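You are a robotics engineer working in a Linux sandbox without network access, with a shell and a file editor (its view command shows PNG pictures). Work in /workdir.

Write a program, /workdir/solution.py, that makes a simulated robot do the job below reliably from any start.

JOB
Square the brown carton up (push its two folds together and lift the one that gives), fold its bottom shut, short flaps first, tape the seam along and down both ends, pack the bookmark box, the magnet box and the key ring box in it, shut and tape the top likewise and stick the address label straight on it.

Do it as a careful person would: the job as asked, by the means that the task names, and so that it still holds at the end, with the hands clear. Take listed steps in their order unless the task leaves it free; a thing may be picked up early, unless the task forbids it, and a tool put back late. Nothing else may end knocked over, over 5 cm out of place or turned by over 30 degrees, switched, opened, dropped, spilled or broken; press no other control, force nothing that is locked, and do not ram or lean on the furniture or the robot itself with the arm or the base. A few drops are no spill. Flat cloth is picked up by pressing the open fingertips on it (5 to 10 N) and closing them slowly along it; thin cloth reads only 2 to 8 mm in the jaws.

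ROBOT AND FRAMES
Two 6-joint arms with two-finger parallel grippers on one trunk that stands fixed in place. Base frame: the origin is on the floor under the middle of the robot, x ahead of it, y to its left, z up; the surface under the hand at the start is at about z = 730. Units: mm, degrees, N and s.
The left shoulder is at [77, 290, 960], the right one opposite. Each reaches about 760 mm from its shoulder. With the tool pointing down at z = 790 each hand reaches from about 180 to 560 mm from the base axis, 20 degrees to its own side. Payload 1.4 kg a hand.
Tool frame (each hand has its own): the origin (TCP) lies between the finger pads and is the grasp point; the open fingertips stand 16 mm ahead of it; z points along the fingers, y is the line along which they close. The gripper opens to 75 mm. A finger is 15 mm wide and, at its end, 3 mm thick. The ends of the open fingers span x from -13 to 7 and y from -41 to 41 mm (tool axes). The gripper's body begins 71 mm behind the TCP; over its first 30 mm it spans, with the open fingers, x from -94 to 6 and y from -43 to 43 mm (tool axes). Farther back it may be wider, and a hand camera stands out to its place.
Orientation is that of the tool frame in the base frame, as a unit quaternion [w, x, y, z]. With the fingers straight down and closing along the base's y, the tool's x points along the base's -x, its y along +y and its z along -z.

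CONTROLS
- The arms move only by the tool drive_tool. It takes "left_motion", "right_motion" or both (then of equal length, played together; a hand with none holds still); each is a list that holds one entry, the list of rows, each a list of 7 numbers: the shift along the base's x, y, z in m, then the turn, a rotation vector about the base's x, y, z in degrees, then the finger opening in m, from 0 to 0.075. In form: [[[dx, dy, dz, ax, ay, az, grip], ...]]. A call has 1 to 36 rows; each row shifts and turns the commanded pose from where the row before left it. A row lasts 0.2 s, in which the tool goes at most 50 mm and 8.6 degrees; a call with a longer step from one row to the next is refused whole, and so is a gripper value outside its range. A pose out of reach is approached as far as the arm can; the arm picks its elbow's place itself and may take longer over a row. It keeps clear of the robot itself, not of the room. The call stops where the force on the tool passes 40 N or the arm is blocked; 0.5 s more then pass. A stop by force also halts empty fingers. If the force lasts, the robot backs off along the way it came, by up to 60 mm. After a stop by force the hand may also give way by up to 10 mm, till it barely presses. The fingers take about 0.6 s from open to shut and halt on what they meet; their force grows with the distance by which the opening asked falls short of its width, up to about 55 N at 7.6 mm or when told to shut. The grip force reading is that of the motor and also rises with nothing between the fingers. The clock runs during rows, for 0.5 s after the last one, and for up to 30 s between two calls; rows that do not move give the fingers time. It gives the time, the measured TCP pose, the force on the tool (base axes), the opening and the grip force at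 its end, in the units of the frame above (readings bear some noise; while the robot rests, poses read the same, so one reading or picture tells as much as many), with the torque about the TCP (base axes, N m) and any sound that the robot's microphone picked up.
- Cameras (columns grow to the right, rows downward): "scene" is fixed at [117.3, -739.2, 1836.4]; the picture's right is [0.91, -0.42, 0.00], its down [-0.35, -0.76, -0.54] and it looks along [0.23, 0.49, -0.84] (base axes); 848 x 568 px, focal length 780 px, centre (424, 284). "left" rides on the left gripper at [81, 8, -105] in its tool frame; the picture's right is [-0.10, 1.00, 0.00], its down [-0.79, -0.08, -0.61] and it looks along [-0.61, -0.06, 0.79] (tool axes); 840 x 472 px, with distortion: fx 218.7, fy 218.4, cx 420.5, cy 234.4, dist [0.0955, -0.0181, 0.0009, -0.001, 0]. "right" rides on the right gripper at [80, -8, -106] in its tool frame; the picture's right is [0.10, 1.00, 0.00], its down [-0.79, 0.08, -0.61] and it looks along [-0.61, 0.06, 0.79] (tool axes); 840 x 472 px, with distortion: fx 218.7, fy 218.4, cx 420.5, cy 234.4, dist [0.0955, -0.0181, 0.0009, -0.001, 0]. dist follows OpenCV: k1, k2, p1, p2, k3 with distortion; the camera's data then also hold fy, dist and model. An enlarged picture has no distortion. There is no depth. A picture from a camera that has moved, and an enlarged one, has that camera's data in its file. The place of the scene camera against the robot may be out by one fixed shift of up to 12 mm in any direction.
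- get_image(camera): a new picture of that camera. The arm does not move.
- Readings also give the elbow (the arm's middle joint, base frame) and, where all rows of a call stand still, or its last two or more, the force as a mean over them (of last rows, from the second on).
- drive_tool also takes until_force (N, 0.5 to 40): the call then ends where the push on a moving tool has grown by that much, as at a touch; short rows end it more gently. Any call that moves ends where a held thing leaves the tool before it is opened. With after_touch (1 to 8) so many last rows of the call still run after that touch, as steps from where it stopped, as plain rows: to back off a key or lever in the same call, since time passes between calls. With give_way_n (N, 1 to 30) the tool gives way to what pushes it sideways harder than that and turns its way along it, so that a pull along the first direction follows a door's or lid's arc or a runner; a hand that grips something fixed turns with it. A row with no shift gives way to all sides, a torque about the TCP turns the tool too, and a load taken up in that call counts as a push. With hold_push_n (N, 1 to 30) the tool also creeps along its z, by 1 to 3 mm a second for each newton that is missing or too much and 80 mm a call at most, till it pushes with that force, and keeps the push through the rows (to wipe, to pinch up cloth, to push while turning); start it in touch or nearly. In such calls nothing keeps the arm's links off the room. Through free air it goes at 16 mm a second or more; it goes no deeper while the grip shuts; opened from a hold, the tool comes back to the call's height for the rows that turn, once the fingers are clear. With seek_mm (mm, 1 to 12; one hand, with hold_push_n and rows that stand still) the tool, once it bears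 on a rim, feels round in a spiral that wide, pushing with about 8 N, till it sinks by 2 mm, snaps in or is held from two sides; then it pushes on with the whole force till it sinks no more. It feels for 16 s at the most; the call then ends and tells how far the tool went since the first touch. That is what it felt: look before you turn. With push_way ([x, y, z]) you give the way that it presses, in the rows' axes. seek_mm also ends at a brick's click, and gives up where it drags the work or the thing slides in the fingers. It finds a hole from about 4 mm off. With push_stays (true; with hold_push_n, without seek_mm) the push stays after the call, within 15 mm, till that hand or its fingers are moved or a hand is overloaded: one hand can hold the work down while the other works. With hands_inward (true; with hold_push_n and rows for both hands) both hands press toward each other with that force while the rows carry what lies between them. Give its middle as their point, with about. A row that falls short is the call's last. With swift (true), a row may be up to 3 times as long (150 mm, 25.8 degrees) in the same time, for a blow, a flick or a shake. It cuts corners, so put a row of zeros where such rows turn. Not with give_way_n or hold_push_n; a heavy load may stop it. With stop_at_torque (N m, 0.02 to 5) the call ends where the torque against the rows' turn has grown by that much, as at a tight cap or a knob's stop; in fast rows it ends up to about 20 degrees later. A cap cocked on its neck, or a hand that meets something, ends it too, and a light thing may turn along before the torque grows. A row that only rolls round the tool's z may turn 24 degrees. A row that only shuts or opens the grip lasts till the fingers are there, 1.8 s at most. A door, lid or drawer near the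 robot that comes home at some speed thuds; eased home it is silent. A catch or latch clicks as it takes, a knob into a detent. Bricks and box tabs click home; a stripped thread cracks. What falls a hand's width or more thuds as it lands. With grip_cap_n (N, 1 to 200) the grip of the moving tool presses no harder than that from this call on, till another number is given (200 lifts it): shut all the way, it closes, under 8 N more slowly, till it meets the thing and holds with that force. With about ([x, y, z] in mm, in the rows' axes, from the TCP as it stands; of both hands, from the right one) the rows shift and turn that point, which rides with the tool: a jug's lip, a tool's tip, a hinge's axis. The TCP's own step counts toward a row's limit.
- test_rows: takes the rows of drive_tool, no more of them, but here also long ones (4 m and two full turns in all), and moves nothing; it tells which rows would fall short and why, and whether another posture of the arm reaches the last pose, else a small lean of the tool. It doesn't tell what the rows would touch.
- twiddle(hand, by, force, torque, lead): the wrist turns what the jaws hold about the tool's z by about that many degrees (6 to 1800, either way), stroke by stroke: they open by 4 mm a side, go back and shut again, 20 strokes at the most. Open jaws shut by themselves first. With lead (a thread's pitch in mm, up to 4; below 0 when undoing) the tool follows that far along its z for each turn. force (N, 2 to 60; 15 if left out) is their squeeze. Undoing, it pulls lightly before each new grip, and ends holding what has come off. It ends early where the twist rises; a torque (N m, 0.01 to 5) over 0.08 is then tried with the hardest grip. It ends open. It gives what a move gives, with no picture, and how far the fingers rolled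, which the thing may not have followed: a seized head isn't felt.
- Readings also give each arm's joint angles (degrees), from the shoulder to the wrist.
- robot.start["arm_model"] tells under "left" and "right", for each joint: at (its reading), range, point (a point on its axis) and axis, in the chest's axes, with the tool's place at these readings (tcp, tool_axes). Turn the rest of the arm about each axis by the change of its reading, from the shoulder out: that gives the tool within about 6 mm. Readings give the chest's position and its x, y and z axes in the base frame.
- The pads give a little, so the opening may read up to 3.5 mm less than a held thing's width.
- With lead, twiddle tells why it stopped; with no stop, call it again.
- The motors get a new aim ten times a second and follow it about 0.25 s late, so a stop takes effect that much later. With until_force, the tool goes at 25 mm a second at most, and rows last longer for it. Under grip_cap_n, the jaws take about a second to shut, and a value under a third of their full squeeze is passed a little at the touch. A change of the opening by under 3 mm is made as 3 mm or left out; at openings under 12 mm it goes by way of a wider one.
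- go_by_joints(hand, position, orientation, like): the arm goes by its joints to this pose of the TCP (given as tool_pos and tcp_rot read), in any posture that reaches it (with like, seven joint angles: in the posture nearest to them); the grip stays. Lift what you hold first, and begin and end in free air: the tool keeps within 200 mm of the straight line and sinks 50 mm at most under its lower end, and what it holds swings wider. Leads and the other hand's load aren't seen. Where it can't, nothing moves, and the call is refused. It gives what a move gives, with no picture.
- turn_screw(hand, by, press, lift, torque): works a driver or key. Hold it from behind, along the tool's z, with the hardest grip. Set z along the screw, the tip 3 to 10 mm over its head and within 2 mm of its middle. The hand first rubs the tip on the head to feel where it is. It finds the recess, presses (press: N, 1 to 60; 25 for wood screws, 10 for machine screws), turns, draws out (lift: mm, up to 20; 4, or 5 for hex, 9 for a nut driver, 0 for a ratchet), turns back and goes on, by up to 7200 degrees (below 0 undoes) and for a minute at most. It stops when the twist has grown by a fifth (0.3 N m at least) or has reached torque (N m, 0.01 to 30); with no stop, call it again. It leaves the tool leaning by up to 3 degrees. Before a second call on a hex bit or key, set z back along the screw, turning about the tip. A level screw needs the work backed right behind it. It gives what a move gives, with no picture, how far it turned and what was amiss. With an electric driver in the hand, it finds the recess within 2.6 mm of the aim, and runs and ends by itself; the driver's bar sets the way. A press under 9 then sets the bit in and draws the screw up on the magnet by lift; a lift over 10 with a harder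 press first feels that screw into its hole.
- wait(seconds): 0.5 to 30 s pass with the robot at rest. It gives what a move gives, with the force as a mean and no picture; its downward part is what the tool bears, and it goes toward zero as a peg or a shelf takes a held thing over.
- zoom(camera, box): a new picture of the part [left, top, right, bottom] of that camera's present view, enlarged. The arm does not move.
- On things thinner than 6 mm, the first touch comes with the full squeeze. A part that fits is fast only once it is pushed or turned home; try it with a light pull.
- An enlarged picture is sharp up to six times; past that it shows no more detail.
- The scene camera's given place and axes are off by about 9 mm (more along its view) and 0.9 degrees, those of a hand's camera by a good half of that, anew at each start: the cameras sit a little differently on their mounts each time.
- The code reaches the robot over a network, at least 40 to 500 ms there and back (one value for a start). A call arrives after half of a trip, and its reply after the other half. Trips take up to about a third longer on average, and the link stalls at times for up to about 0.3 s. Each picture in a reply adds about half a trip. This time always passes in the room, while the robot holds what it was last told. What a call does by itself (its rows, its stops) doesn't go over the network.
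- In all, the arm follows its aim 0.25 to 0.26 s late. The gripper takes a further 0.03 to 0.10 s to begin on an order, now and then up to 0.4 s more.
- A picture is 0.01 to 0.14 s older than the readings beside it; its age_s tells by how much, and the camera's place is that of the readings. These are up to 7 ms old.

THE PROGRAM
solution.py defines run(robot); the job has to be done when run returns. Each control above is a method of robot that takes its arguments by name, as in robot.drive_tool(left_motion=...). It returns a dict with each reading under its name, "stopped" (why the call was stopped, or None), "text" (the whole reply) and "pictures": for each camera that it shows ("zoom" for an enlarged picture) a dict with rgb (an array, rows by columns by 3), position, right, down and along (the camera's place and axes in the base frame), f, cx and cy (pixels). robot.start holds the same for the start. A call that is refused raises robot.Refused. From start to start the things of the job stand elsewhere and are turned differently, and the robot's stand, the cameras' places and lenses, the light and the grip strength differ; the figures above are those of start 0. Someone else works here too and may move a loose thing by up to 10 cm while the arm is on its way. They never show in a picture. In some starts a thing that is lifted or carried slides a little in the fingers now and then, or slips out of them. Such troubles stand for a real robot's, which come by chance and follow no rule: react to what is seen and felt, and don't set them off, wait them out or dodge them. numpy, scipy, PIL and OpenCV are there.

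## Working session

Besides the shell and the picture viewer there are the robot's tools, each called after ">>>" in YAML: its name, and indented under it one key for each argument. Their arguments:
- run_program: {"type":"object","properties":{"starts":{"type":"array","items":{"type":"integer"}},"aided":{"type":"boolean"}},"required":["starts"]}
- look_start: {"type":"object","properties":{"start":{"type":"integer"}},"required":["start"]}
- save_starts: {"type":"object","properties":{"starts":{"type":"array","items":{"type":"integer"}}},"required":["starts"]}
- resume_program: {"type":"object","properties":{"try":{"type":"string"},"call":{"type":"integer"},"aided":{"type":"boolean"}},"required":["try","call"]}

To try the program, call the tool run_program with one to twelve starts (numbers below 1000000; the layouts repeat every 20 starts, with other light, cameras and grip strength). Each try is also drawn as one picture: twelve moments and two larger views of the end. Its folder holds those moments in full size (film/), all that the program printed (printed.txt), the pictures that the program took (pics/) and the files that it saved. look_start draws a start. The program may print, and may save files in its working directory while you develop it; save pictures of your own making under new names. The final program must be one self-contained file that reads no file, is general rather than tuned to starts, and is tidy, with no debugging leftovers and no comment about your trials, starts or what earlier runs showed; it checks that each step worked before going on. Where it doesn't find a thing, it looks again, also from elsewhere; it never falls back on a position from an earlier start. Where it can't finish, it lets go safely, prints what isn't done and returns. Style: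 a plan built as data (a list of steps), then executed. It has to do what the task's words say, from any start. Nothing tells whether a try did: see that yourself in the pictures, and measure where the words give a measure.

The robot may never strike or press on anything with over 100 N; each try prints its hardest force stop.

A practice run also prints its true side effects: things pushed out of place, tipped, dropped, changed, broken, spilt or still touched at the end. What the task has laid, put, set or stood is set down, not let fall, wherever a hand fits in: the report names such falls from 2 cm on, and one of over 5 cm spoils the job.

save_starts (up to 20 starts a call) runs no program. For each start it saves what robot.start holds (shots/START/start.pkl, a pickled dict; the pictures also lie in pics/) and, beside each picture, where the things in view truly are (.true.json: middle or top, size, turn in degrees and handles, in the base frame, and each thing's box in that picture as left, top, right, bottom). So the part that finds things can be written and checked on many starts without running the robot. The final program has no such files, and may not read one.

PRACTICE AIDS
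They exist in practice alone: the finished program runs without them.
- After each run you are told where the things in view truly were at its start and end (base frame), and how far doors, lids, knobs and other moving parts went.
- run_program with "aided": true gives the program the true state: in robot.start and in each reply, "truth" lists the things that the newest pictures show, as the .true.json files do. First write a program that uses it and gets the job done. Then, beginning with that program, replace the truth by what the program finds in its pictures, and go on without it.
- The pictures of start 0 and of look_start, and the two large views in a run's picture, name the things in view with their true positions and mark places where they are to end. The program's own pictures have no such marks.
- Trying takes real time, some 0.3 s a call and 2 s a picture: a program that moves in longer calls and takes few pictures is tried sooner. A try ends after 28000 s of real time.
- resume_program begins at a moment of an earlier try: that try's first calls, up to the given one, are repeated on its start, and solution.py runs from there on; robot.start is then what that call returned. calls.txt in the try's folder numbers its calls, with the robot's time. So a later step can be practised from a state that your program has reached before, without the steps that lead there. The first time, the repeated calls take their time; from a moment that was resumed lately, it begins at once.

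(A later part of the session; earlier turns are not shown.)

```bash
cd /workdir/fin; cat f_job.py e_find.py
```

```text
# ---------------------------------------------------------------- the job's state, and looking at it

CARTON, GUN, FEEDER, LABEL = "carton", "tape gun", "label feeder", "label"
PARK = {hand: Aim(vec(200, 500 * SIDE[hand], 1040), leaning(50 * SIDE[hand], 20), 75.0) for hand in HANDS}
CLEAR_SIGHT = ry(-9)[:, 2]  # in the tool frame: the middle of what the camera sees past the fingers
GOOD_MATCH = 0.62
Load = namedtuple("Load", "name origin gap")
Load.__doc__ = "What a hand carries: its name, how it lay before, and how far it keeps the fingers apart."


def nearest_first(*offsets):
    """All combinations of the offsets, those from the start of each list first."""
    ranks = sorted(itertools.product(*(range(len(values)) for values in offsets)), key=norm)
    return [tuple(values[k] for values, k in zip(offsets, rank)) for rank in ranks]


def both_ways(step, count):
    return [0] + [sign * step * k for k in range(1, count + 1) for sign in (1, -1)]


def displacement(a, b):
    return float(np.linalg.norm(a.outline - replace(a, centre=b.centre, rotation=b.rotation).outline, axis=1).max())


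def choose(options, score, what, enough=25, least=2):
    option, margin = best(options, score, enough)
    if margin < least:
        raise Trouble(f"there is no room to {what}")
    return option


class Job:
    """What is known of the room, and the means to look at it."""

    def __init__(self, robot):
        self.rig = Rig(robot)
        self.things = self.rig.things
        self.things.update(unknown=Unknown(vec(0, 0, 0), np.eye(3)), table=Table(vec(100, 330, TABLE_Z), np.eye(3)))
        self.tints = self.gun_home = self.hold = None
        self.last_seen = None  # the carton, as opposed to where it is taken to be
        self.loads, self.lost = {}, set()
        self.fold_force = 17  # with which the flat carton's folds are pushed next
        self.holding = False  # whether the left hand keeps the long flaps down
        self.sealed = False  # whether one whole strip of tape lies over them
        self.labelled = False

    @property
    def carton(self):
        return self.things[CARTON]

    @carton.setter
    def carton(self, carton):
        self.things[CARTON] = carton

    @contextmanager
    def supposing(self, name, thing):
        """For planning: the room with one thing elsewhere."""
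        actual, self.things[name] = self.things[name], thing
        try:
            yield
        finally:
            self.things[name] = actual

    def space(self, thing, *without, overhang=15):
        """How far a thing would be from all others, and from hanging too far over the table's edge."""
        foot = thing.outline[thing.outline[:, 2] < thing.outline[:, 2].min() + 12]
        return min(gaps(thing.outline, self.rig.solids("table", *without)).min(),
                   overhang + 20 - self.things["table"].overhang(foot))

    def park(self, *hands):
        away = {hand: PARK[hand] for hand in hands if norm(self.rig[hand].aim.tcp - PARK[hand].tcp) > 20}
        self.rig.travel(away)

    def take(self, hand, name, aim, gap):
        """Notes that the hand has shut on a thing, which lies in it as if the hand were at the aim."""
        self.loads[hand] = Load(name, self.things.pop(name), gap)
        self.rig[hand].cargo = self.loads[hand].origin.seen_from(aim)

    def leave(self, hand, place):
        """Notes that the hand's load now lies at that place, if that is of any concern."""
        name, self.rig[hand].cargo = self.loads.pop(hand).name, None
        self.things.update({name: place} if place else {})

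    def sight_load(self, hand, cameras, turns=("roll", "pitch", "turn")):
        """Measures how the load lies in the hand."""
        arm, name = self.rig[hand], self.loads[hand].name
        views, here = [View(self.rig, camera) for camera in cameras], arm.here()
        fit = refine(arm.cargo.carried(here), views, self.screens(name), ("x", "y", "z", *turns))
        if fit.match < GOOD_MATCH:
            raise Trouble(f"the {name} can't be made out in the hand")
        arm.cargo = fit.thing.seen_from(here)

    def view_from(self, hand, eye, target):
        """Takes the camera to about the eye, with the target in plain sight."""
        arm, solids, other = self.rig[hand], self.rig.solids(), self.rig[OTHER[hand]].bulk()

        def aims():
            for *shift, roll in nearest_first((0, -50, 50, -100, -160), both_ways(65, 2), (0, -50, 50, 100), both_ways(30, 3)):
                rotation = axes(target - eye - shift, SHOULDER[hand] - eye - 150 * UP) @ rz(roll) @ ry(9)
                yield Aim(eye + shift - rotation @ arm.model.mount_at, rotation, 75.0 if arm.cargo is None else 0.0)

        def score(aim, floor):
            q, margin = arm.solve(aim)
            return 3 * margin if 3 * margin <= max(floor, 0) else min(3 * margin, self.rig.clearance(hand, q, 75, solids, other))

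        self.rig.travel({hand: choose(aims(), score, f"look with the {hand} hand", least=8)})
        return View(self.rig, hand)

    def screens(self, name):
        """What may hide a thing from the cameras."""
        held = [self.rig[hand].cargo.carried(self.rig[hand].here()) for hand, load in self.loads.items() if load.name != name]
        standing = [thing for other, thing in self.things.items() if other not in (name, "unknown", "table")]
        return ROBOT_BODY + [part for thing in standing + held for part in thing.blocks()]

    def search(self, name, views):
        """Looks for a thing widely round its last place, or, in many views, everywhere."""
        others, last = self.screens(name), self.things.get(name)
        if name == CARTON:
            if last is None:
                return find_flat_carton(views, others)
            return find_carton([last] + [self.last_seen] * (self.last_seen.upright != last.upright), views, others)
        near = None if last is None or len(views) > 4 else last.centre
        if name in BOXES:
            floors = [TABLE_Z] + [TABLE_Z + 30] * int(last is not None and self.things["table"].overhang([last.centre]) > -100)
            return max((find_box(name, views, self.tints, others, near, floor) for floor in floors), key=worth)
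        if name == GUN:
            return max((find_gun(views, self.tints, others, face_up) for face_up in (True, False)), key=worth)
        return find_feeder(views, self.tints, others, near)

    def accept(self, name, fit, doubt=0.0):
        """Notes a fit if it is good, and tells whether it was."""
        good = fit.match > GOOD_MATCH + doubt and fit.seen > 250
        if good:
            thing = fit.thing
            if name in BOXES and name in self.things:
                thing = thing.placed(thing.centre, wrap(thing.yaw, self.things[name].yaw, 180))
            self.things[name] = thing
            self.last_seen = thing if name == CARTON else self.last_seen
        return good

    def busy(self, hand):
        return hand in self.loads or self.rig[hand].cargo is not None or any(self.rig[hand].aim.push)

    def find(self, name, hand, free=(), spans=None, afresh=False):
        """Goes and looks at a thing, from more and more places until it is found."""
        if not self.busy(OTHER[hand]):
            self.park(OTHER[hand])
        views, centre = [], self.things[name].centre
        away = unit(at_height(SHOULDER[hand] - centre, 0))
        sights = [(centre + out * rz(turn) @ away + height * UP, centre - short * away)
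                  for turn, out, height, short in ((0, 170, 300, 0), (-50, 200, 280, 0), (50, 200, 280, 50), (0, 100, 350, 80))]
        for (eye, target), doubt in itertools.zip_longest((*sights, *SURVEYS[0][hand]), (0.14, 0.08, 0.04), fillvalue=0):
            views.append(self.view_from(hand, vec(*eye), vec(*target)))
            close = not afresh and locate(self.things[name], views, self.screens(name), {**NEARBY, **(spans or {})}, free)
            if (close and self.accept(name, close, doubt)) or self.accept(name, self.search(name, views), doubt):
                return
        raise Trouble(f"the {name} can't be found")

    def glance(self, name, hands, free=(), spans=None):
        """Looks at a thing from where the hands are. Tells whether it was seen near its last place."""
        views = [View(self.rig, hand) for hand in hands]
        fit = locate(self.things[name], views, self.screens(name), {**NEARBY, **(spans or {})}, free)
        return self.accept(name, fit, -0.06 if name == CARTON and displacement(self.carton, fit.thing) < 9 else 0.02)

    def approach(self, name, goals, free=(), leeway=18):
        """Brings the hands up to a thing and makes sure that it still lies there."""
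        goals = {hand: goals[hand] for hand in HANDS if hand in goals}
        before = self.things[name]
        try:
            self.rig.travel(goals)
        except Blocked:
            self.park(*(hand for hand in HANDS if hand in goals or not self.busy(hand)))
            self.rig.travel(goals)
        if not self.glance(name, goals, free):
            self.find(name, next(iter(goals)), free)
            if displacement(before, self.things[name]) < leeway:
                self.rig.travel(goals)
        if displacement(before, self.things[name]) >= leeway:
            raise Moved(f"the {name} has moved")


CALIBRATION_JOINTS = {
    LEFT: ((43, 43, 50, 55, 123, 38), (29, 35, 70, 34, 52, -52), (19, 31, 102, -16, 20, -9),
           (50, 19, 155, -75, 110, 84), (39, 35, 62, 70, 82, -76), (-57, 13, 134, 72, 27, 3),
           (20, 39, 60, 75, 67, 58), (94, 1, 152, -72, 158, -85), (15, -73, 146, 35, 65, 62)),
    RIGHT: ((36, 42, 71, 76, 156, 94), (-35, 14, 153, -53, 30, 42), (-21, 35, 83, 66, 47, 43),
            (36, 39, 75, 78, 122, -21), (-18, 7, 115, 14, 38, -100), (32, 4, 155, -73, 121, 33),
            (57, 6, 151, -42, 158, -110), (37, 48, 45, 58, 111, 38), (32, -54, 165, -9, 123, 44))}
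# Eyes and targets: a first round over the table, and a second for what that missed.
SURVEYS = ({LEFT: (((290, 230, 1090), (340, 170, 730)), ((420, 120, 1100), (580, 80, 760)), ((300, 60, 1090), (330, -30, 730))),
            RIGHT: (((300, -200, 1100), (360, -170, 730)), ((420, -300, 1100), (560, -250, 740)),
                    ((380, -500, 1090), (520, -560, 750)), ((260, -480, 1090), (300, -570, 730)))},
           {LEFT: (((260, 60, 1060), (220, 90, 730)), ((400, 280, 1080), (560, 120, 760)), ((380, -20, 1100), (480, -60, 730))),
            RIGHT: (((260, -330, 1080), (260, -280, 730)), ((380, -120, 1100), (500, -40, 730)), ((330, -640, 1060), (440, -620, 750)))})
LEVEL_SPREAD = vec(0.5, 0.5, 6)  # of the frame's roll, pitch and height


def look_round(job, sights, hand):
    views = [job.view_from(hand, vec(*eye), vec(*target)) for eye, target in sights[hand]]
    job.park(hand)
    return views


def reframe(job, views, tilt, shift):
    """Tilts and shifts the frame in which the arms are reckoned. The things stay at their heights."""
    def anew(point):
        return TABLE_Z * UP + tilt @ (point - TABLE_Z * UP) + shift

    for hand, arm in job.rig.arms.items():
        arm.model = replace(arm.model, shift=anew(SHOULDER[hand] + arm.model.shift) - SHOULDER[hand], tilt=tilt @ arm.model.tilt)
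        arm.aim = arm.here()
    for name, thing in job.things.items():
        job.things[name] = thing.placed(anew(thing.centre), thing.yaw)
    for view in views:
        view.place(job.rig)


def level(job, views, names):
    """Levels the frame on the named things, which all stand on the table."""
    rows, rises = [], []
    for name in names:
        thing = job.things[name]
        seen = refine(thing, views, job.screens(name), ("x", "y", "z", "yaw")).thing
        job.things[name] = thing.placed(seen.centre, seen.yaw)
        rows.append(vec(*np.radians([seen.centre[1], -seen.centre[0]]), 1) * LEVEL_SPREAD)
        rises.append(seen.centre[2] - thing.centre[2])
    rows, weights = np.array(rows), np.ones(len(rows))
    for _ in range(10):
        values = np.linalg.solve(rows.T * weights @ rows + np.eye(3), rows.T * weights @ rises)
        weights = 1 / (1 + ((rises - rows @ values) / 2) ** 2)
    roll, pitch, rise = values * LEVEL_SPREAD
    reframe(job, views, spin((-roll, -pitch, 0)), -rise * UP)


def survey(job):
    """Calibrates the arms on the table and the leaflet, and finds all things of the job."""
    rig, views, overview = job.rig, [], []
    job.park(*HANDS)
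    for hand in HANDS:
        for joints in CALIBRATION_JOINTS[hand]:
            rig.travel({hand: Aim(*forward(hand, vec(*joints)), 75.0)})
            views.append(View(rig, hand))
        overview += look_round(job, SURVEYS[0], hand)
    views += overview
    leaflet, match, _ = find_leaflet(views[::2], calibrate(rig, views))
    if match < GOOD_MATCH:
        raise Trouble("the leaflet can't be made out")
    job.things["leaflet"], job.tints = replace(leaflet, centre=at_height(leaflet.centre, TABLE_Z)), table_tints(views)
    level(job, views, ["leaflet"])
    names = missing = [FEEDER, *BOXES, GUN, CARTON]
    for sights in (*SURVEYS[1:], None):
        missing = [name for name in missing if not job.accept(name, job.search(name, overview))]
        if missing and sights is None:
            raise Trouble(f"the {' and the '.join(missing)} can't be found")
        if missing:
            overview += [view for hand in HANDS for view in look_round(job, sights, hand)]
    level(job, views, ["leaflet", *names])
    plate = locate(Plate(vec(0, 0, 0), np.eye(3)), views, [], {"x": 21}, ["z"])
    reframe(job, views, np.eye(3), vec(-plate.thing.centre[0] * (plate.match > GOOD_MATCH), 0, 0))
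    table = find_table(views, job.screens("table"))
    if table.match < GOOD_MATCH:
        raise Trouble("the table's edges can't be made out")
    job.things["table"] = table.thing
    del job.things["unknown"]


# ---------------------------------------------------------------- finding things in views

Fit = namedtuple("Fit", "thing match seen")
Fit.__doc__ = "A fitted thing, the share of its visible edges that the views bear out, and their length (mm)."


def edge_samples(thing, spacing=None):
    """For points along the thing's sharp edges: which edge each lies on, and how far along it."""
    edges = np.array(thing.edges())
    counts = np.maximum(1, np.round(np.linalg.norm(edges[:, 1] - edges[:, 0], axis=1) / (spacing or thing.spacing)))
    counts = counts.astype(int) * thing.sharp()
    return np.repeat(np.arange(len(edges)), counts), np.concatenate([(np.arange(n) + 0.5) / max(n, 1) for n in counts])


def edge_points(thing, samples):
    edges = np.array(thing.edges())[samples[0]] @ thing.rotation.T + thing.centre
    return edges[:, 0] + (edges[:, 1] - edges[:, 0]) * samples[1][:, None], unit(edges[:, 1] - edges[:, 0])


def hidden(eye, points, blocks):
    """Which points lie behind one of the blocks."""
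    if not blocks:
        return np.zeros(len(points), bool)
    solids = stacked(blocks)
    start = (eye - solids.centre)[:, None] @ solids.rotation
    way = unit(points - eye) @ solids.rotation + 1e-9
    half = np.maximum(solids.half - 1.5, 0.1)[:, None]
    a, b = (-half - start) / way, (half - start) / way
    entry, leave = np.minimum(a, b).max(-1), np.maximum(a, b).min(-1)
    return ((entry < leave) & (entry > 0) & (entry < np.linalg.norm(points - eye, axis=1) - 2.5)).any(0)


def in_picture(view, points, tangents):
    """Pixels of edge points, the edges' normals there, and pixels per mm along them."""
    pixels = view.pixels(points)
    along = view.pixels(points + tangents) - pixels + 1e-9
    return pixels, unit(along)[:, ::-1] * (1, -1), np.linalg.norm(along, axis=1)


def rough_fits(thing, views, others, spans, keep=4):
    """Tries all poses and shapes within the spans, coarsely. Gives the best few that differ."""
    def steps(name, step):
        return step * np.arange(-(spans.get(name, 0) // step), spans.get(name, 0) // step + 1)

    size = np.linalg.norm(np.reshape(thing.edges(), (-1, 3)), axis=1).max()
    shifts = np.array([(x, y, 0) for x in steps("x", 7) for y in steps("y", 7)], "f4")
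    names = [name for name in spans if name not in ("x", "y")]
    results = []
    for amounts in itertools.product(*(steps(name, min(6, 600 / size) if name == "yaw" else 6) for name in names)):
        shape = thing
        for name, amount in zip(names, amounts):
            shape = shape.varied(name, amount)
        points, tangents = edge_points(shape, edge_samples(shape, 1.6 * shape.spacing))
        screens, score = shape.screens(), np.zeros(len(shifts))
        for view in views:
            plain = ~hidden(view.centre, points, screens + (others if len(shifts) < 200 else []))
            normals = in_picture(view, points[plain], tangents[plain])[1]
            directions = np.round(np.degrees(np.arctan2(normals[:, 1], normals[:, 0])) / 22.5).astype(int) % 8
            moved = points[plain].astype("f4") + shifts[:, None]
            pixels = view.pixels(moved)
            shown = view.shows(moved, pixels)
            cell = np.where(shown[..., None], pixels / 2 + 0.5, 0).astype(int)
            score += ((view.edge_maps[directions, cell[..., 1], cell[..., 0]].astype("f4") - 0.4) * shown).sum(1)
        results += [(score[i], replace(shape, centre=shape.centre + shifts[i])) for i in np.argsort(-score)[:12]]
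    chosen, samples = [], edge_samples(thing, 4 * thing.spacing)
    for _, shape in sorted(results, key=lambda result: -result[0]):
        points = edge_points(shape, samples)[0]
        if all(np.linalg.norm(points - other, axis=1).max() > 17 for _, other in chosen):
            chosen.append((shape, points))
            if len(chosen) == keep:
                break
    return [shape for shape, _ in chosen]


def edge_offsets(view, pixels, normals, reach):
    """How far along its normal the best edge lies from each pixel, and how strong that is."""
    offsets = np.arange(-reach - 0.5, reach + 0.51, 0.5)
    grid = (pixels[:, None] + offsets[:, None] * normals[:, None]).astype("f4")
    sideways_ = (1.5 * normals[:, None, ::-1] * (1, -1)).astype("f4")
    slopes = (sum(cv2.remap(image, grid + k * sideways_, None, cv2.INTER_LINEAR) / 3 for k in (-1, 0, 1))
              for image in view.slopes)
    strength = edge_strength(*slopes, normals[:, None, :1], normals[:, None, 1:])
    peaks = (strength[:, 1:-1] >= strength[:, :-2]) & (strength[:, 1:-1] >= strength[:, 2:])
    strength = strength[:, 1:-1] * peaks
    pick = (strength * np.exp(-(offsets[1:-1] / reach) ** 2 / 2)).argmax(1)
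    return offsets[1:-1][pick], strength[np.arange(len(pick)), pick]


def refine(thing, views, others, names, reaches=(7, 6, 5, 4, 3, 3, 2.5, 2, 2)):
    """Draws the thing's edges onto those in the views, by varying the named values."""
    match = seen = 0
    for reach in reaches:
        samples = edge_samples(thing)
        points, tangents = edge_points(thing, samples)
        moved = [edge_points(thing.varied(name, 0.1), samples)[0] for name in names]
        screens, rows, found = thing.screens() + others, [], []
        for view in views:
            pixels, normals, scale = in_picture(view, points, tangents)
            use = view.shows(points, pixels) & (scale > 0.15) & ~hidden(view.centre, points, screens)
            if use.any():
                slopes = [((view.pixels(p[use]) - pixels[use]) * normals[use]).sum(1) / 0.1 for p in moved]
                rows.append(np.reshape(slopes, (len(names), use.sum())).T)
                found.append(edge_offsets(view, pixels[use], normals[use], reach))
        if not rows:
            return Fit(thing, 0, 0)
        rows, (offset, strength) = np.vstack(rows), np.hstack(found)
        change = np.zeros(len(names))
        for _ in range(4):
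            weight = strength ** 2 / (1 + ((offset - rows @ change) / (0.4 * reach)) ** 2)
            change = np.linalg.solve(rows.T @ (rows * weight[:, None]) + 0.05 * np.eye(len(names)), rows.T @ (weight * offset))
        for name, amount in zip(names, change):
            thing = thing.varied(name, amount)
        match, seen = float(np.mean(np.minimum(strength / 0.45, 1) ** 2)), len(offset) * thing.spacing
    return Fit(thing, match, seen)


def worth(fit):
    return (fit.match - 0.3) * fit.seen


def locate(thing, views, others, spans, free=()):
    """The best fit of a thing within the spans; the values named in free are only refined."""
    names = list(dict.fromkeys([*spans, *free]))
    fits = [refine(rough, views, others, names) for rough in rough_fits(thing, views, others, spans)]
    return max(fits, key=worth)


def colours_from_above(views, sheet):
    """Each view's colours on a level sheet, and where it looks down on that steeply enough."""
    points = sheet_points(sheet)
    for view in views:
        colours, valid = view.sample(view.colours(), points)
        valid &= unit(view.centre - points)[..., 2] > 0.5
        valid &= ~hidden(view.centre, points.reshape(-1, 3), ROBOT_BODY).reshape(valid.shape)
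        yield view, colours, valid


def table_tints(views):
    """For each camera: how it renders the colour of the table."""
    sheet, tints = from_above(TABLE_Z, 10, 520, 310, 150, -650), {}
    for hand in HANDS:
        colours = np.vstack([c[valid] for view, c, valid in colours_from_above(views, sheet) if view.hand == hand])
        tints[hand] = np.median(colours[colours[:, 0] > np.median(colours[:, 0])], 0)
    return tints


def coloured(hue):
    """A test for one colour, given as its difference from the table's."""
    def likeness(colours):
        return np.clip(2 - 2.5 * np.linalg.norm(colours[..., 1:] - hue, axis=-1) / norm(hue), 0, 1)
    return likeness


def white_on_dark(colours):
    return np.clip(colours[..., 0] + 0.6, -0.7, 0.7) * coloured(vec(-0.14, -0.26))(colours)


def spot(views, tints, z, likeness, shapes, yaws, near=None, step=3):
    """Where shapes (outline and weight, the later ones on top) best cover a colour, seen from above."""
    sheet = from_above(z, step, left=560)
    total = count = 0
    for view, colours, valid in colours_from_above(views, sheet):
        total, count = total + likeness(colours - tints[view.hand]) * valid, count + valid
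    image, points = (total / np.maximum(count, 1)).astype("f4"), sheet_points(sheet)
    allowed = True if near is None else np.linalg.norm(points[..., :2] - near[:2], axis=-1) < 170
    radius = int(max(np.linalg.norm(np.array(outline)[:, 0, :2], axis=1).max() for outline, _ in shapes) / step) + 2

    def answer(yaw):
        kernel = np.zeros((2 * radius + 1,) * 2, "f4")
        for outline, weight in shapes:
            corners = radius - (np.array(outline)[:, 0] @ rz(yaw).T)[:, 1::-1] / step
            cv2.fillPoly(kernel, [np.round(corners * 8).astype("i4")], weight, shift=3)
        cover = cv2.filter2D(image, -1, kernel / kernel[kernel > 0].sum(), borderType=cv2.BORDER_CONSTANT) * allowed
        return float(cover.max()), points.reshape(-1, 3)[cover.argmax()], yaw

    return max(map(answer, yaws), key=lambda result: result[0])


BOXES = {"bookmark box": ((160, 42, 24), vec(-0.34, -0.05)),
         "magnet box": ((110, 55, 32), vec(-0.06, 0.17)),
         "key ring box": ((85, 52, 28), vec(0.18, -0.37))}
TEAL = vec(-0.8, -0.25)
NEARBY = {"x": 7, "y": 7, "yaw": 6}


def find_box(name, views, tints, others, near=None, floor=TABLE_Z):
    size, hue = BOXES[name]
    shapes = [(rectangle(0, 0, size[0] / 2 + 12, size[1] / 2 + 12, 0), -0.5), (rectangle(0, 0, size[0] / 2, size[1] / 2, 0), 1)]
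    cover, place, yaw = spot(views, tints, floor + 0.7 * size[2], coloured(hue), shapes, range(-90, 90, 15), near)
    box = Box(at_height(place, floor + size[2] / 2), rz(yaw), size)
    return locate(box, views, others, {"x": 21, "y": 21, "yaw": 90}) if cover > 0.2 else Fit(box, 0, 0)


def find_gun(views, tints, others, face_up):
    over = rx(0 if face_up else 180)
    hub, handle = (over @ GUN_HUB)[:2], (over @ (-88, -17, 0))[:2]
    shapes = [(circle(*hub, 50, 0), -1), (circle(*hub, 36, 0), 1), (rectangle(*handle, 64, 13, 0), 1)]
    shapes += [] if face_up else [(loop(*(vec(x, -y, 0) for x, y in GUN_PLATE)), -0.5)]
    cover, place, yaw = spot(views, tints, TABLE_Z + (50 if face_up else 42), coloured(TEAL), shapes, range(-180, 180, 5))
    gun = Gun(at_height(place, TABLE_Z + 29), rz(yaw) @ over, face_up)
    return locate(gun, views, others, {"x": 21, "y": 21, "yaw": 12}) if cover > 0.2 else Fit(gun, 0, 0)


def find_feeder(views, tints, others, near=None):
    shapes = [(rectangle(25, 0, 59, 60, 0), -1.5), (rectangle(0, 0, *LABEL_HALF, 0), 1)]
    cover, place, yaw = spot(views, tints, TABLE_Z + 75, white_on_dark, shapes, range(-80, 81, 5), near)
    feeder = Feeder(place, rz(yaw))
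    return locate(feeder, views, others, NEARBY) if cover > 0.2 else Fit(feeder, 0, 0)


def find_leaflet(views, face):
    """Fits the leaflet's outline, starting from points on its face."""
    middle = np.median(face, 0)
    normal = np.linalg.svd(face - face.mean(0), full_matrices=False)[2][2]
    rotation = rz(wrap(heading(normal), 0, 180))
    foot = middle - rotation @ ry(30)[:, 2] * (middle[2] - TABLE_Z) / cos_sin(30)[0]
    options = [Leaflet(foot + rotation @ (0, shift, 0), rotation) for shift in range(-140, 141, 8)]
    fits = [refine(leaflet, views, ROBOT_BODY, (), (4,)) for leaflet in options]
    return refine(max(fits, key=lambda fit: fit.match).thing, views, ROBOT_BODY, ("x", "y", "z", "yaw"))


def find_table(views, others):
    return locate(Table(vec(200, 270, TABLE_Z), np.eye(3)), views, others, {"x": 160, "y": 140}, ["yaw"])


def likely_shapes(carton):
    """What may have become of the carton when it was left to itself."""
    if not carton.upright:
        return [carton] if carton.under > 45 else [carton.sheared(shear) for shear in (FLAT_SHEAR, 14, 30, 46, 62, 80)]
    loose = carton.sprung()
    shapes = [carton] + [loose] * (loose.flaps != carton.flaps)
    if carton.under < 45 and carton.flap("far") < 25:
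        shapes += [replace(loose, shear=shear).placed(carton.centre, carton.yaw + (carton.shear - shear) / 2)
                   for shear in (52, 64, 76, 88, 102) if abs(shear - carton.shear) > 6]
    return shapes


def find_carton(guesses, views, others):
    """Looks widely round the guesses, whatever the carton's shear and flaps may have become."""
    fits = [locate(shape, views, others, {"x": 112, "y": 112, "yaw": 30}, ["shear"]) for guess in guesses for shape in likely_shapes(guess)]
    carton = max(fits, key=worth).thing
    if carton.upright and not carton.taped:
        for side in ("near", "far", *HANDS):
            if side not in HANDS or carton.flap("far") < 25:
                carton = locate(carton.folded(**{side: 42}), views, others, {side: 48}).thing
        fits.append(locate(carton, views, others, {**NEARBY, "shear": 12}, SIDES))
    return max(fits, key=worth)


def find_flat_carton(views, others):
    carton = Carton(vec(400, -240, 0), ry(-90), FLAT_SHEAR).resting()
    return locate(carton, views, others, {"x": 170, "y": 190, "yaw": 50})
```

```bash
cd /workdir/dev; cat > /tmp/e1.py <<'EOF'
from ed import sub
import re
s=open('/workdir/fin/m_label.py').read()
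a=s.index('def sight_label'); b=s.index('def lay_label')
s=s[:a]+'''def sight_label(job):
    """Makes sure that the label is in the fingers, and gives the hold, amended where it is plainly another than meant."""
    arm, hold = job.rig[LEFT], job.hold
    spans = {"x": 14, "y": 14, "yaw": 24, "pitch": 12}
    fit = locate(arm.cargo.carried(arm.here()), [View(job.rig, RIGHT)], [], spans, ["z", "roll"])
    if fit.match < 0.45:
        job.leave(LEFT, None)
        raise Trouble("the label is not seen in the fingers")
    label = fit.thing.seen_from(arm.here())
    skew, aside = -hold.side * heading(label.rotation[::-2, 0]), (label.centre - LABEL_PINCH) @ label.rotation[:, 1]
    amiss = fit.match > GOOD_MATCH and (abs(skew - hold.skew) > 7 or abs(aside) > 12)
    return hold._replace(skew=skew, aside=aside) if amiss else hold


'''+s[b:]
open('/workdir/fin/m_label.py','w').write(s)
EOF
python3 - < /tmp/e1.py; cat hook.py; cat S; ./bld
```

```text
# ======================= DEV HOOKS =======================
import pickle, time, base64, zlib, traceback, copy, builtins, sys, types
np.set_printoptions(precision=1, suppress=True, linewidth=200)
_log = open('log.txt', 'w')
def log(*a): builtins.print(*a, file=_log, flush=True)
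class Spy:
    def __init__(s, rb):
        s.rb, s.start, s.Refused, s.n, s.truth, s.r, s.pics = rb, rb.start, rb.Refused, 0, {}, rb.start, 0
        s.note(rb.start)
    def note(s, r):
        for t in r.get('truth', []): s.truth[t['name'].replace('brown carton ', '')] = t
    def __getattr__(s, name):
        def call(**k):
            r = getattr(s.rb, name)(**k); s.n += 1; s.note(r)
            if name in ('get_image', 'zoom'): s.pics += 1; return r
            s.r = r
            extra = [(l if 'out of reach' in l else l.split(';')[0][:110]) for l in r['text'].split('\n') if l and not l.startswith(('stops so far', 'left_', 'right_', 'time_s', 'chest', 'left joints', 'right joints'))]
            f = sys._getframe(1); names = []
            while f:
                if f.f_code.co_name not in ('send', '<lambda>', 'run', '<module>', 'follow') and 'solution' in f.f_code.co_filename: names.append(f'{f.f_code.co_name}:{f.f_lineno}' if f.f_code.co_name not in ('move', 'travel', 'grip', 'settle', 'feel_down') else f.f_code.co_name[0])
                f = f.f_back
            hs = [h for h in HANDS if h + '_motion' in k]
            def true(h):
                q = vec(*r[h + '_joint angles'])[[0, 1, 3, 4, 5, 6]]; p, R = RIG[0][h].pose(q + RIG[0][h].model.error(q))
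                if h == RIGHT and names[1:] and names[1].split(':')[0] in ('roll', 'climb'): c = RIG[0].things[CARTON]; return (p + R @ RIG[0][h].cargo.at(*GUN_ROLLER) - c.at(0, 0, 52.7)) @ c.rotation
                return p + R @ TIP
            def lag(h):
                if norm(r[h + '_contact_force']) < 7: return ''
                return ' d' + str(np.round(RIG[0][h].sent[0] + 1000 * np.sum(k[h + '_motion'][0], 0)[:3] - r[h + '_tool_pos']).astype(int).tolist())
            log(f'#{s.n}', '/'.join([n for n in names if len(n) > 1][:1] + [n for n in names if len(n) == 1][-1:]), *[f'{h[0].upper()}{true(h).round().astype(int).tolist()} F{np.round(r[h + "_contact_force"]).astype(int).tolist()} g{r[h + "_finger_gap"]:.0f}{lag(h)}'.replace(', ', ',') for h in hs], s.state(), *(['>>'] + extra if extra else []))
            return r
        return call
    def state(s):
        T = s.truth; f = lambda n: (f'{T[n]["now"]:.0f}' if n in T else '?')
        o = (f'c{np.round(s.carton()[0]).astype(int).tolist()}'.replace(', ', ',') + ' w' + f('left wall') if 'left wall' in T else '') + ''.join(' ' + e[0] + ':' + ','.join(f(f'{a} {e} flap') for a in ('left', 'right', 'front', 'back')) for e in ('bottom', 'top') if 'left wall' in T)
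        o = o.replace('-0,', '0,').replace('-0 ', '0 ')
        if o == getattr(s, 'last', None): return ''
        s.last = o; return o
    def carton(s):
        T = s.truth
        if 'right wall' in T: return ((vec(*T['left wall']['centre']) + T['right wall']['centre']) / 2,)
        return (vec(*T['left wall']['centre']),)
RIG = []; SPY = []; _views = open('views.pkl', 'wb')
_rig_init, _view_init = Rig.__init__, View.__init__
def _ri(self, robot): _rig_init(self, robot); RIG[:] = [self]
def _vi(self, rig, hand):
    _view_init(self, rig, hand); self.number = SPY[0].pics
    pickle.dump(dict({k: v for k, v in self.__dict__.items() if k not in ('rgb', 'free_range')}, truth=dict(SPY[0].truth), call=SPY[0].n), _views); _views.flush()
Rig.__init__, View.__init__ = _ri, _vi
class Pk(pickle.Pickler):
    def persistent_id(s, o):
        if isinstance(o, Spy): return 'robot'
        if isinstance(o, View): return 'view'
        if o is _Job: return 'class _Job'
        if isinstance(o, type) and globals().get(o.__name__) is o and o.__module__ not in ('builtins', 'numpy'): return 'class ' + o.__name__
class Un(pickle.Unpickler):
    def persistent_load(s, i): return SPY[0] if i == 'robot' else None if i == 'view' else globals()[i[6:]]
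def dump(o, name):
    with open(name, 'wb') as f: Pk(f).dump(o)
def undump(b):
    import io
    return Un(io.BytesIO(b)).load()
def upgrade(job):
    for k, v in dict(hold=None, labelled=False, fold_force=17, holding=False, sealed=False, loads={}, lost=set(), last_seen=None).items(): job.__dict__.setdefault(k, v)
    return job
_sight = Job.sight_load
def _sl(self, hand, cameras, *more):
    arm = self.rig[hand]; a = arm.cargo; name = self.loads[hand].name
    if not globals().get('DRY'): dump(self, f'load{SPY[0].pics + len(cameras):03d}.pkl')
    try: _sight(self, hand, cameras, *more)
    finally:
        b = arm.cargo; p = GUN_ROLLER if name == GUN else vec(0, 0, 0); T = SPY[0].truth if SPY[0] else {}
        log(f'  load {name.split()[0]} p{SPY[0] and SPY[0].pics} shift{(b.at(*p) - a.at(*p)).round(1).tolist()} turn{turn_of(a.rotation.T @ b.rotation).round(1).tolist()}', truth_error(name, b.carried(arm.here()), T))
Job.sight_load = _sl
def spy(robot): SPY[:] = [Spy(robot)]; return SPY[0]
_accept = Job.accept
def truth_error(name, thing, T):
    try:
        if name == CARTON:
            W = np.array([T[n + ' wall']['centre'] for n in ('left', 'right', 'back') if n + ' wall' in T], float)
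            M = np.array([thing.at(*thing.wall(s)[0]) for s in SIDES]); E = M[cdist(W, M).argmin(1)] - W
            return f'err{E.mean(0).round().astype(int).tolist()}~{np.abs(E - E.mean(0)).max():.0f} sh{thing.shear:.0f} fl{np.round(thing.flaps).astype(int).tolist()}'
        t = T[{GUN: 'teal tape gun', FEEDER: 'address label', LABEL: 'address label'}.get(name, name)]
        return f'err{(thing.centre - t["centre"]).round().astype(int).tolist()} {wrap(thing.yaw - t["yaw"], 0, 90):.1f}'
    except Exception as e: return '?'
def _acc(self, name, fit, *a):
    ok = _accept(self, name, fit, *a); t = fit.thing
    log(f'  see {name.split()[0]} p{SPY[0].pics} m{fit.match:.2f}/{fit.seen} {t.centre.round().astype(int).tolist()} y{t.yaw:.0f} {truth_error(name, t, SPY[0].truth)}'.replace(', ', ','), '' if ok else 'REJECTED')
    if not globals().get('DRY'): dump(dict(name=name, fit=fit, things=self.things, pics=SPY[0].pics, models={h: self.rig[h].model for h in HANDS}), f'fit{SPY[0].pics:03d}.pkl') if SPY[0].pics > 25 or RESUME else None
    return ok
Job.accept = _acc
RESUME = globals().get('RESUME'); STOP = globals().get('STOP', 999); TRIES = globals().get('DEV_TRIES', TRIES)
def print(*a): log('PRINT', *a)
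_attempt, _run, _Job = attempt, run, Job
def attempt(job, step):
    if job.rig.heard: log('HEARD', *job.rig.heard); job.rig.heard.clear()
    k = [id(s) for s in PLAN].index(id(step)); first = RESUME[0] if RESUME else 0
    if k < first or k > STOP: return True
    t = time.process_time(); log(f'== {k} {step.words}')
    try: ok = _attempt(job, step)
    except Exception: log(traceback.format_exc()[-900:]); raise
    log(f'== {k} {"done" if ok else "FAILED"} call {SPY[0].n + (RESUME[2] if RESUME else 0)} cpu {time.process_time() - t:.0f}')
    if ok: dump(job, f'state{k + 1:02d}_{SPY[0].n + (RESUME[2] if RESUME else 0)}.pkl')
    return ok
def run(robot):
    global Job
    robot = spy(robot)
    if RESUME:
        job = undump(zlib.decompress(base64.b64decode(RESUME[1]))); RIG[:] = [job.rig]; Job = lambda robot: job; upgrade(job)
        if globals().get('PATCH'): PATCH(job)
    _run(robot)
#!/bin/bash
# S RUN : one-line summaries of all tries of a run number (and later ones)
for d in $(ls -d /workdir/runs/* | awk -F/ -v n=$1 '{split($4,a,"_"); if (a[1]+0>=n+0) print}'); do
echo "$(basename $d): last step $(grep -E '^== [0-9]+ (done|FAILED)' $d/log.txt | tail -1 | cut -d' ' -f2,3) cpu $(grep -E '^== .* cpu' $d/log.txt | awk '{s+=$NF} END {print s}') rej $(grep -c REJECTED $d/log.txt)"; grep -E "^PRINT (Trying|About|Back)|Error" $d/log.txt | cut -c7-170 | sed 's/^/    /'; done
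```

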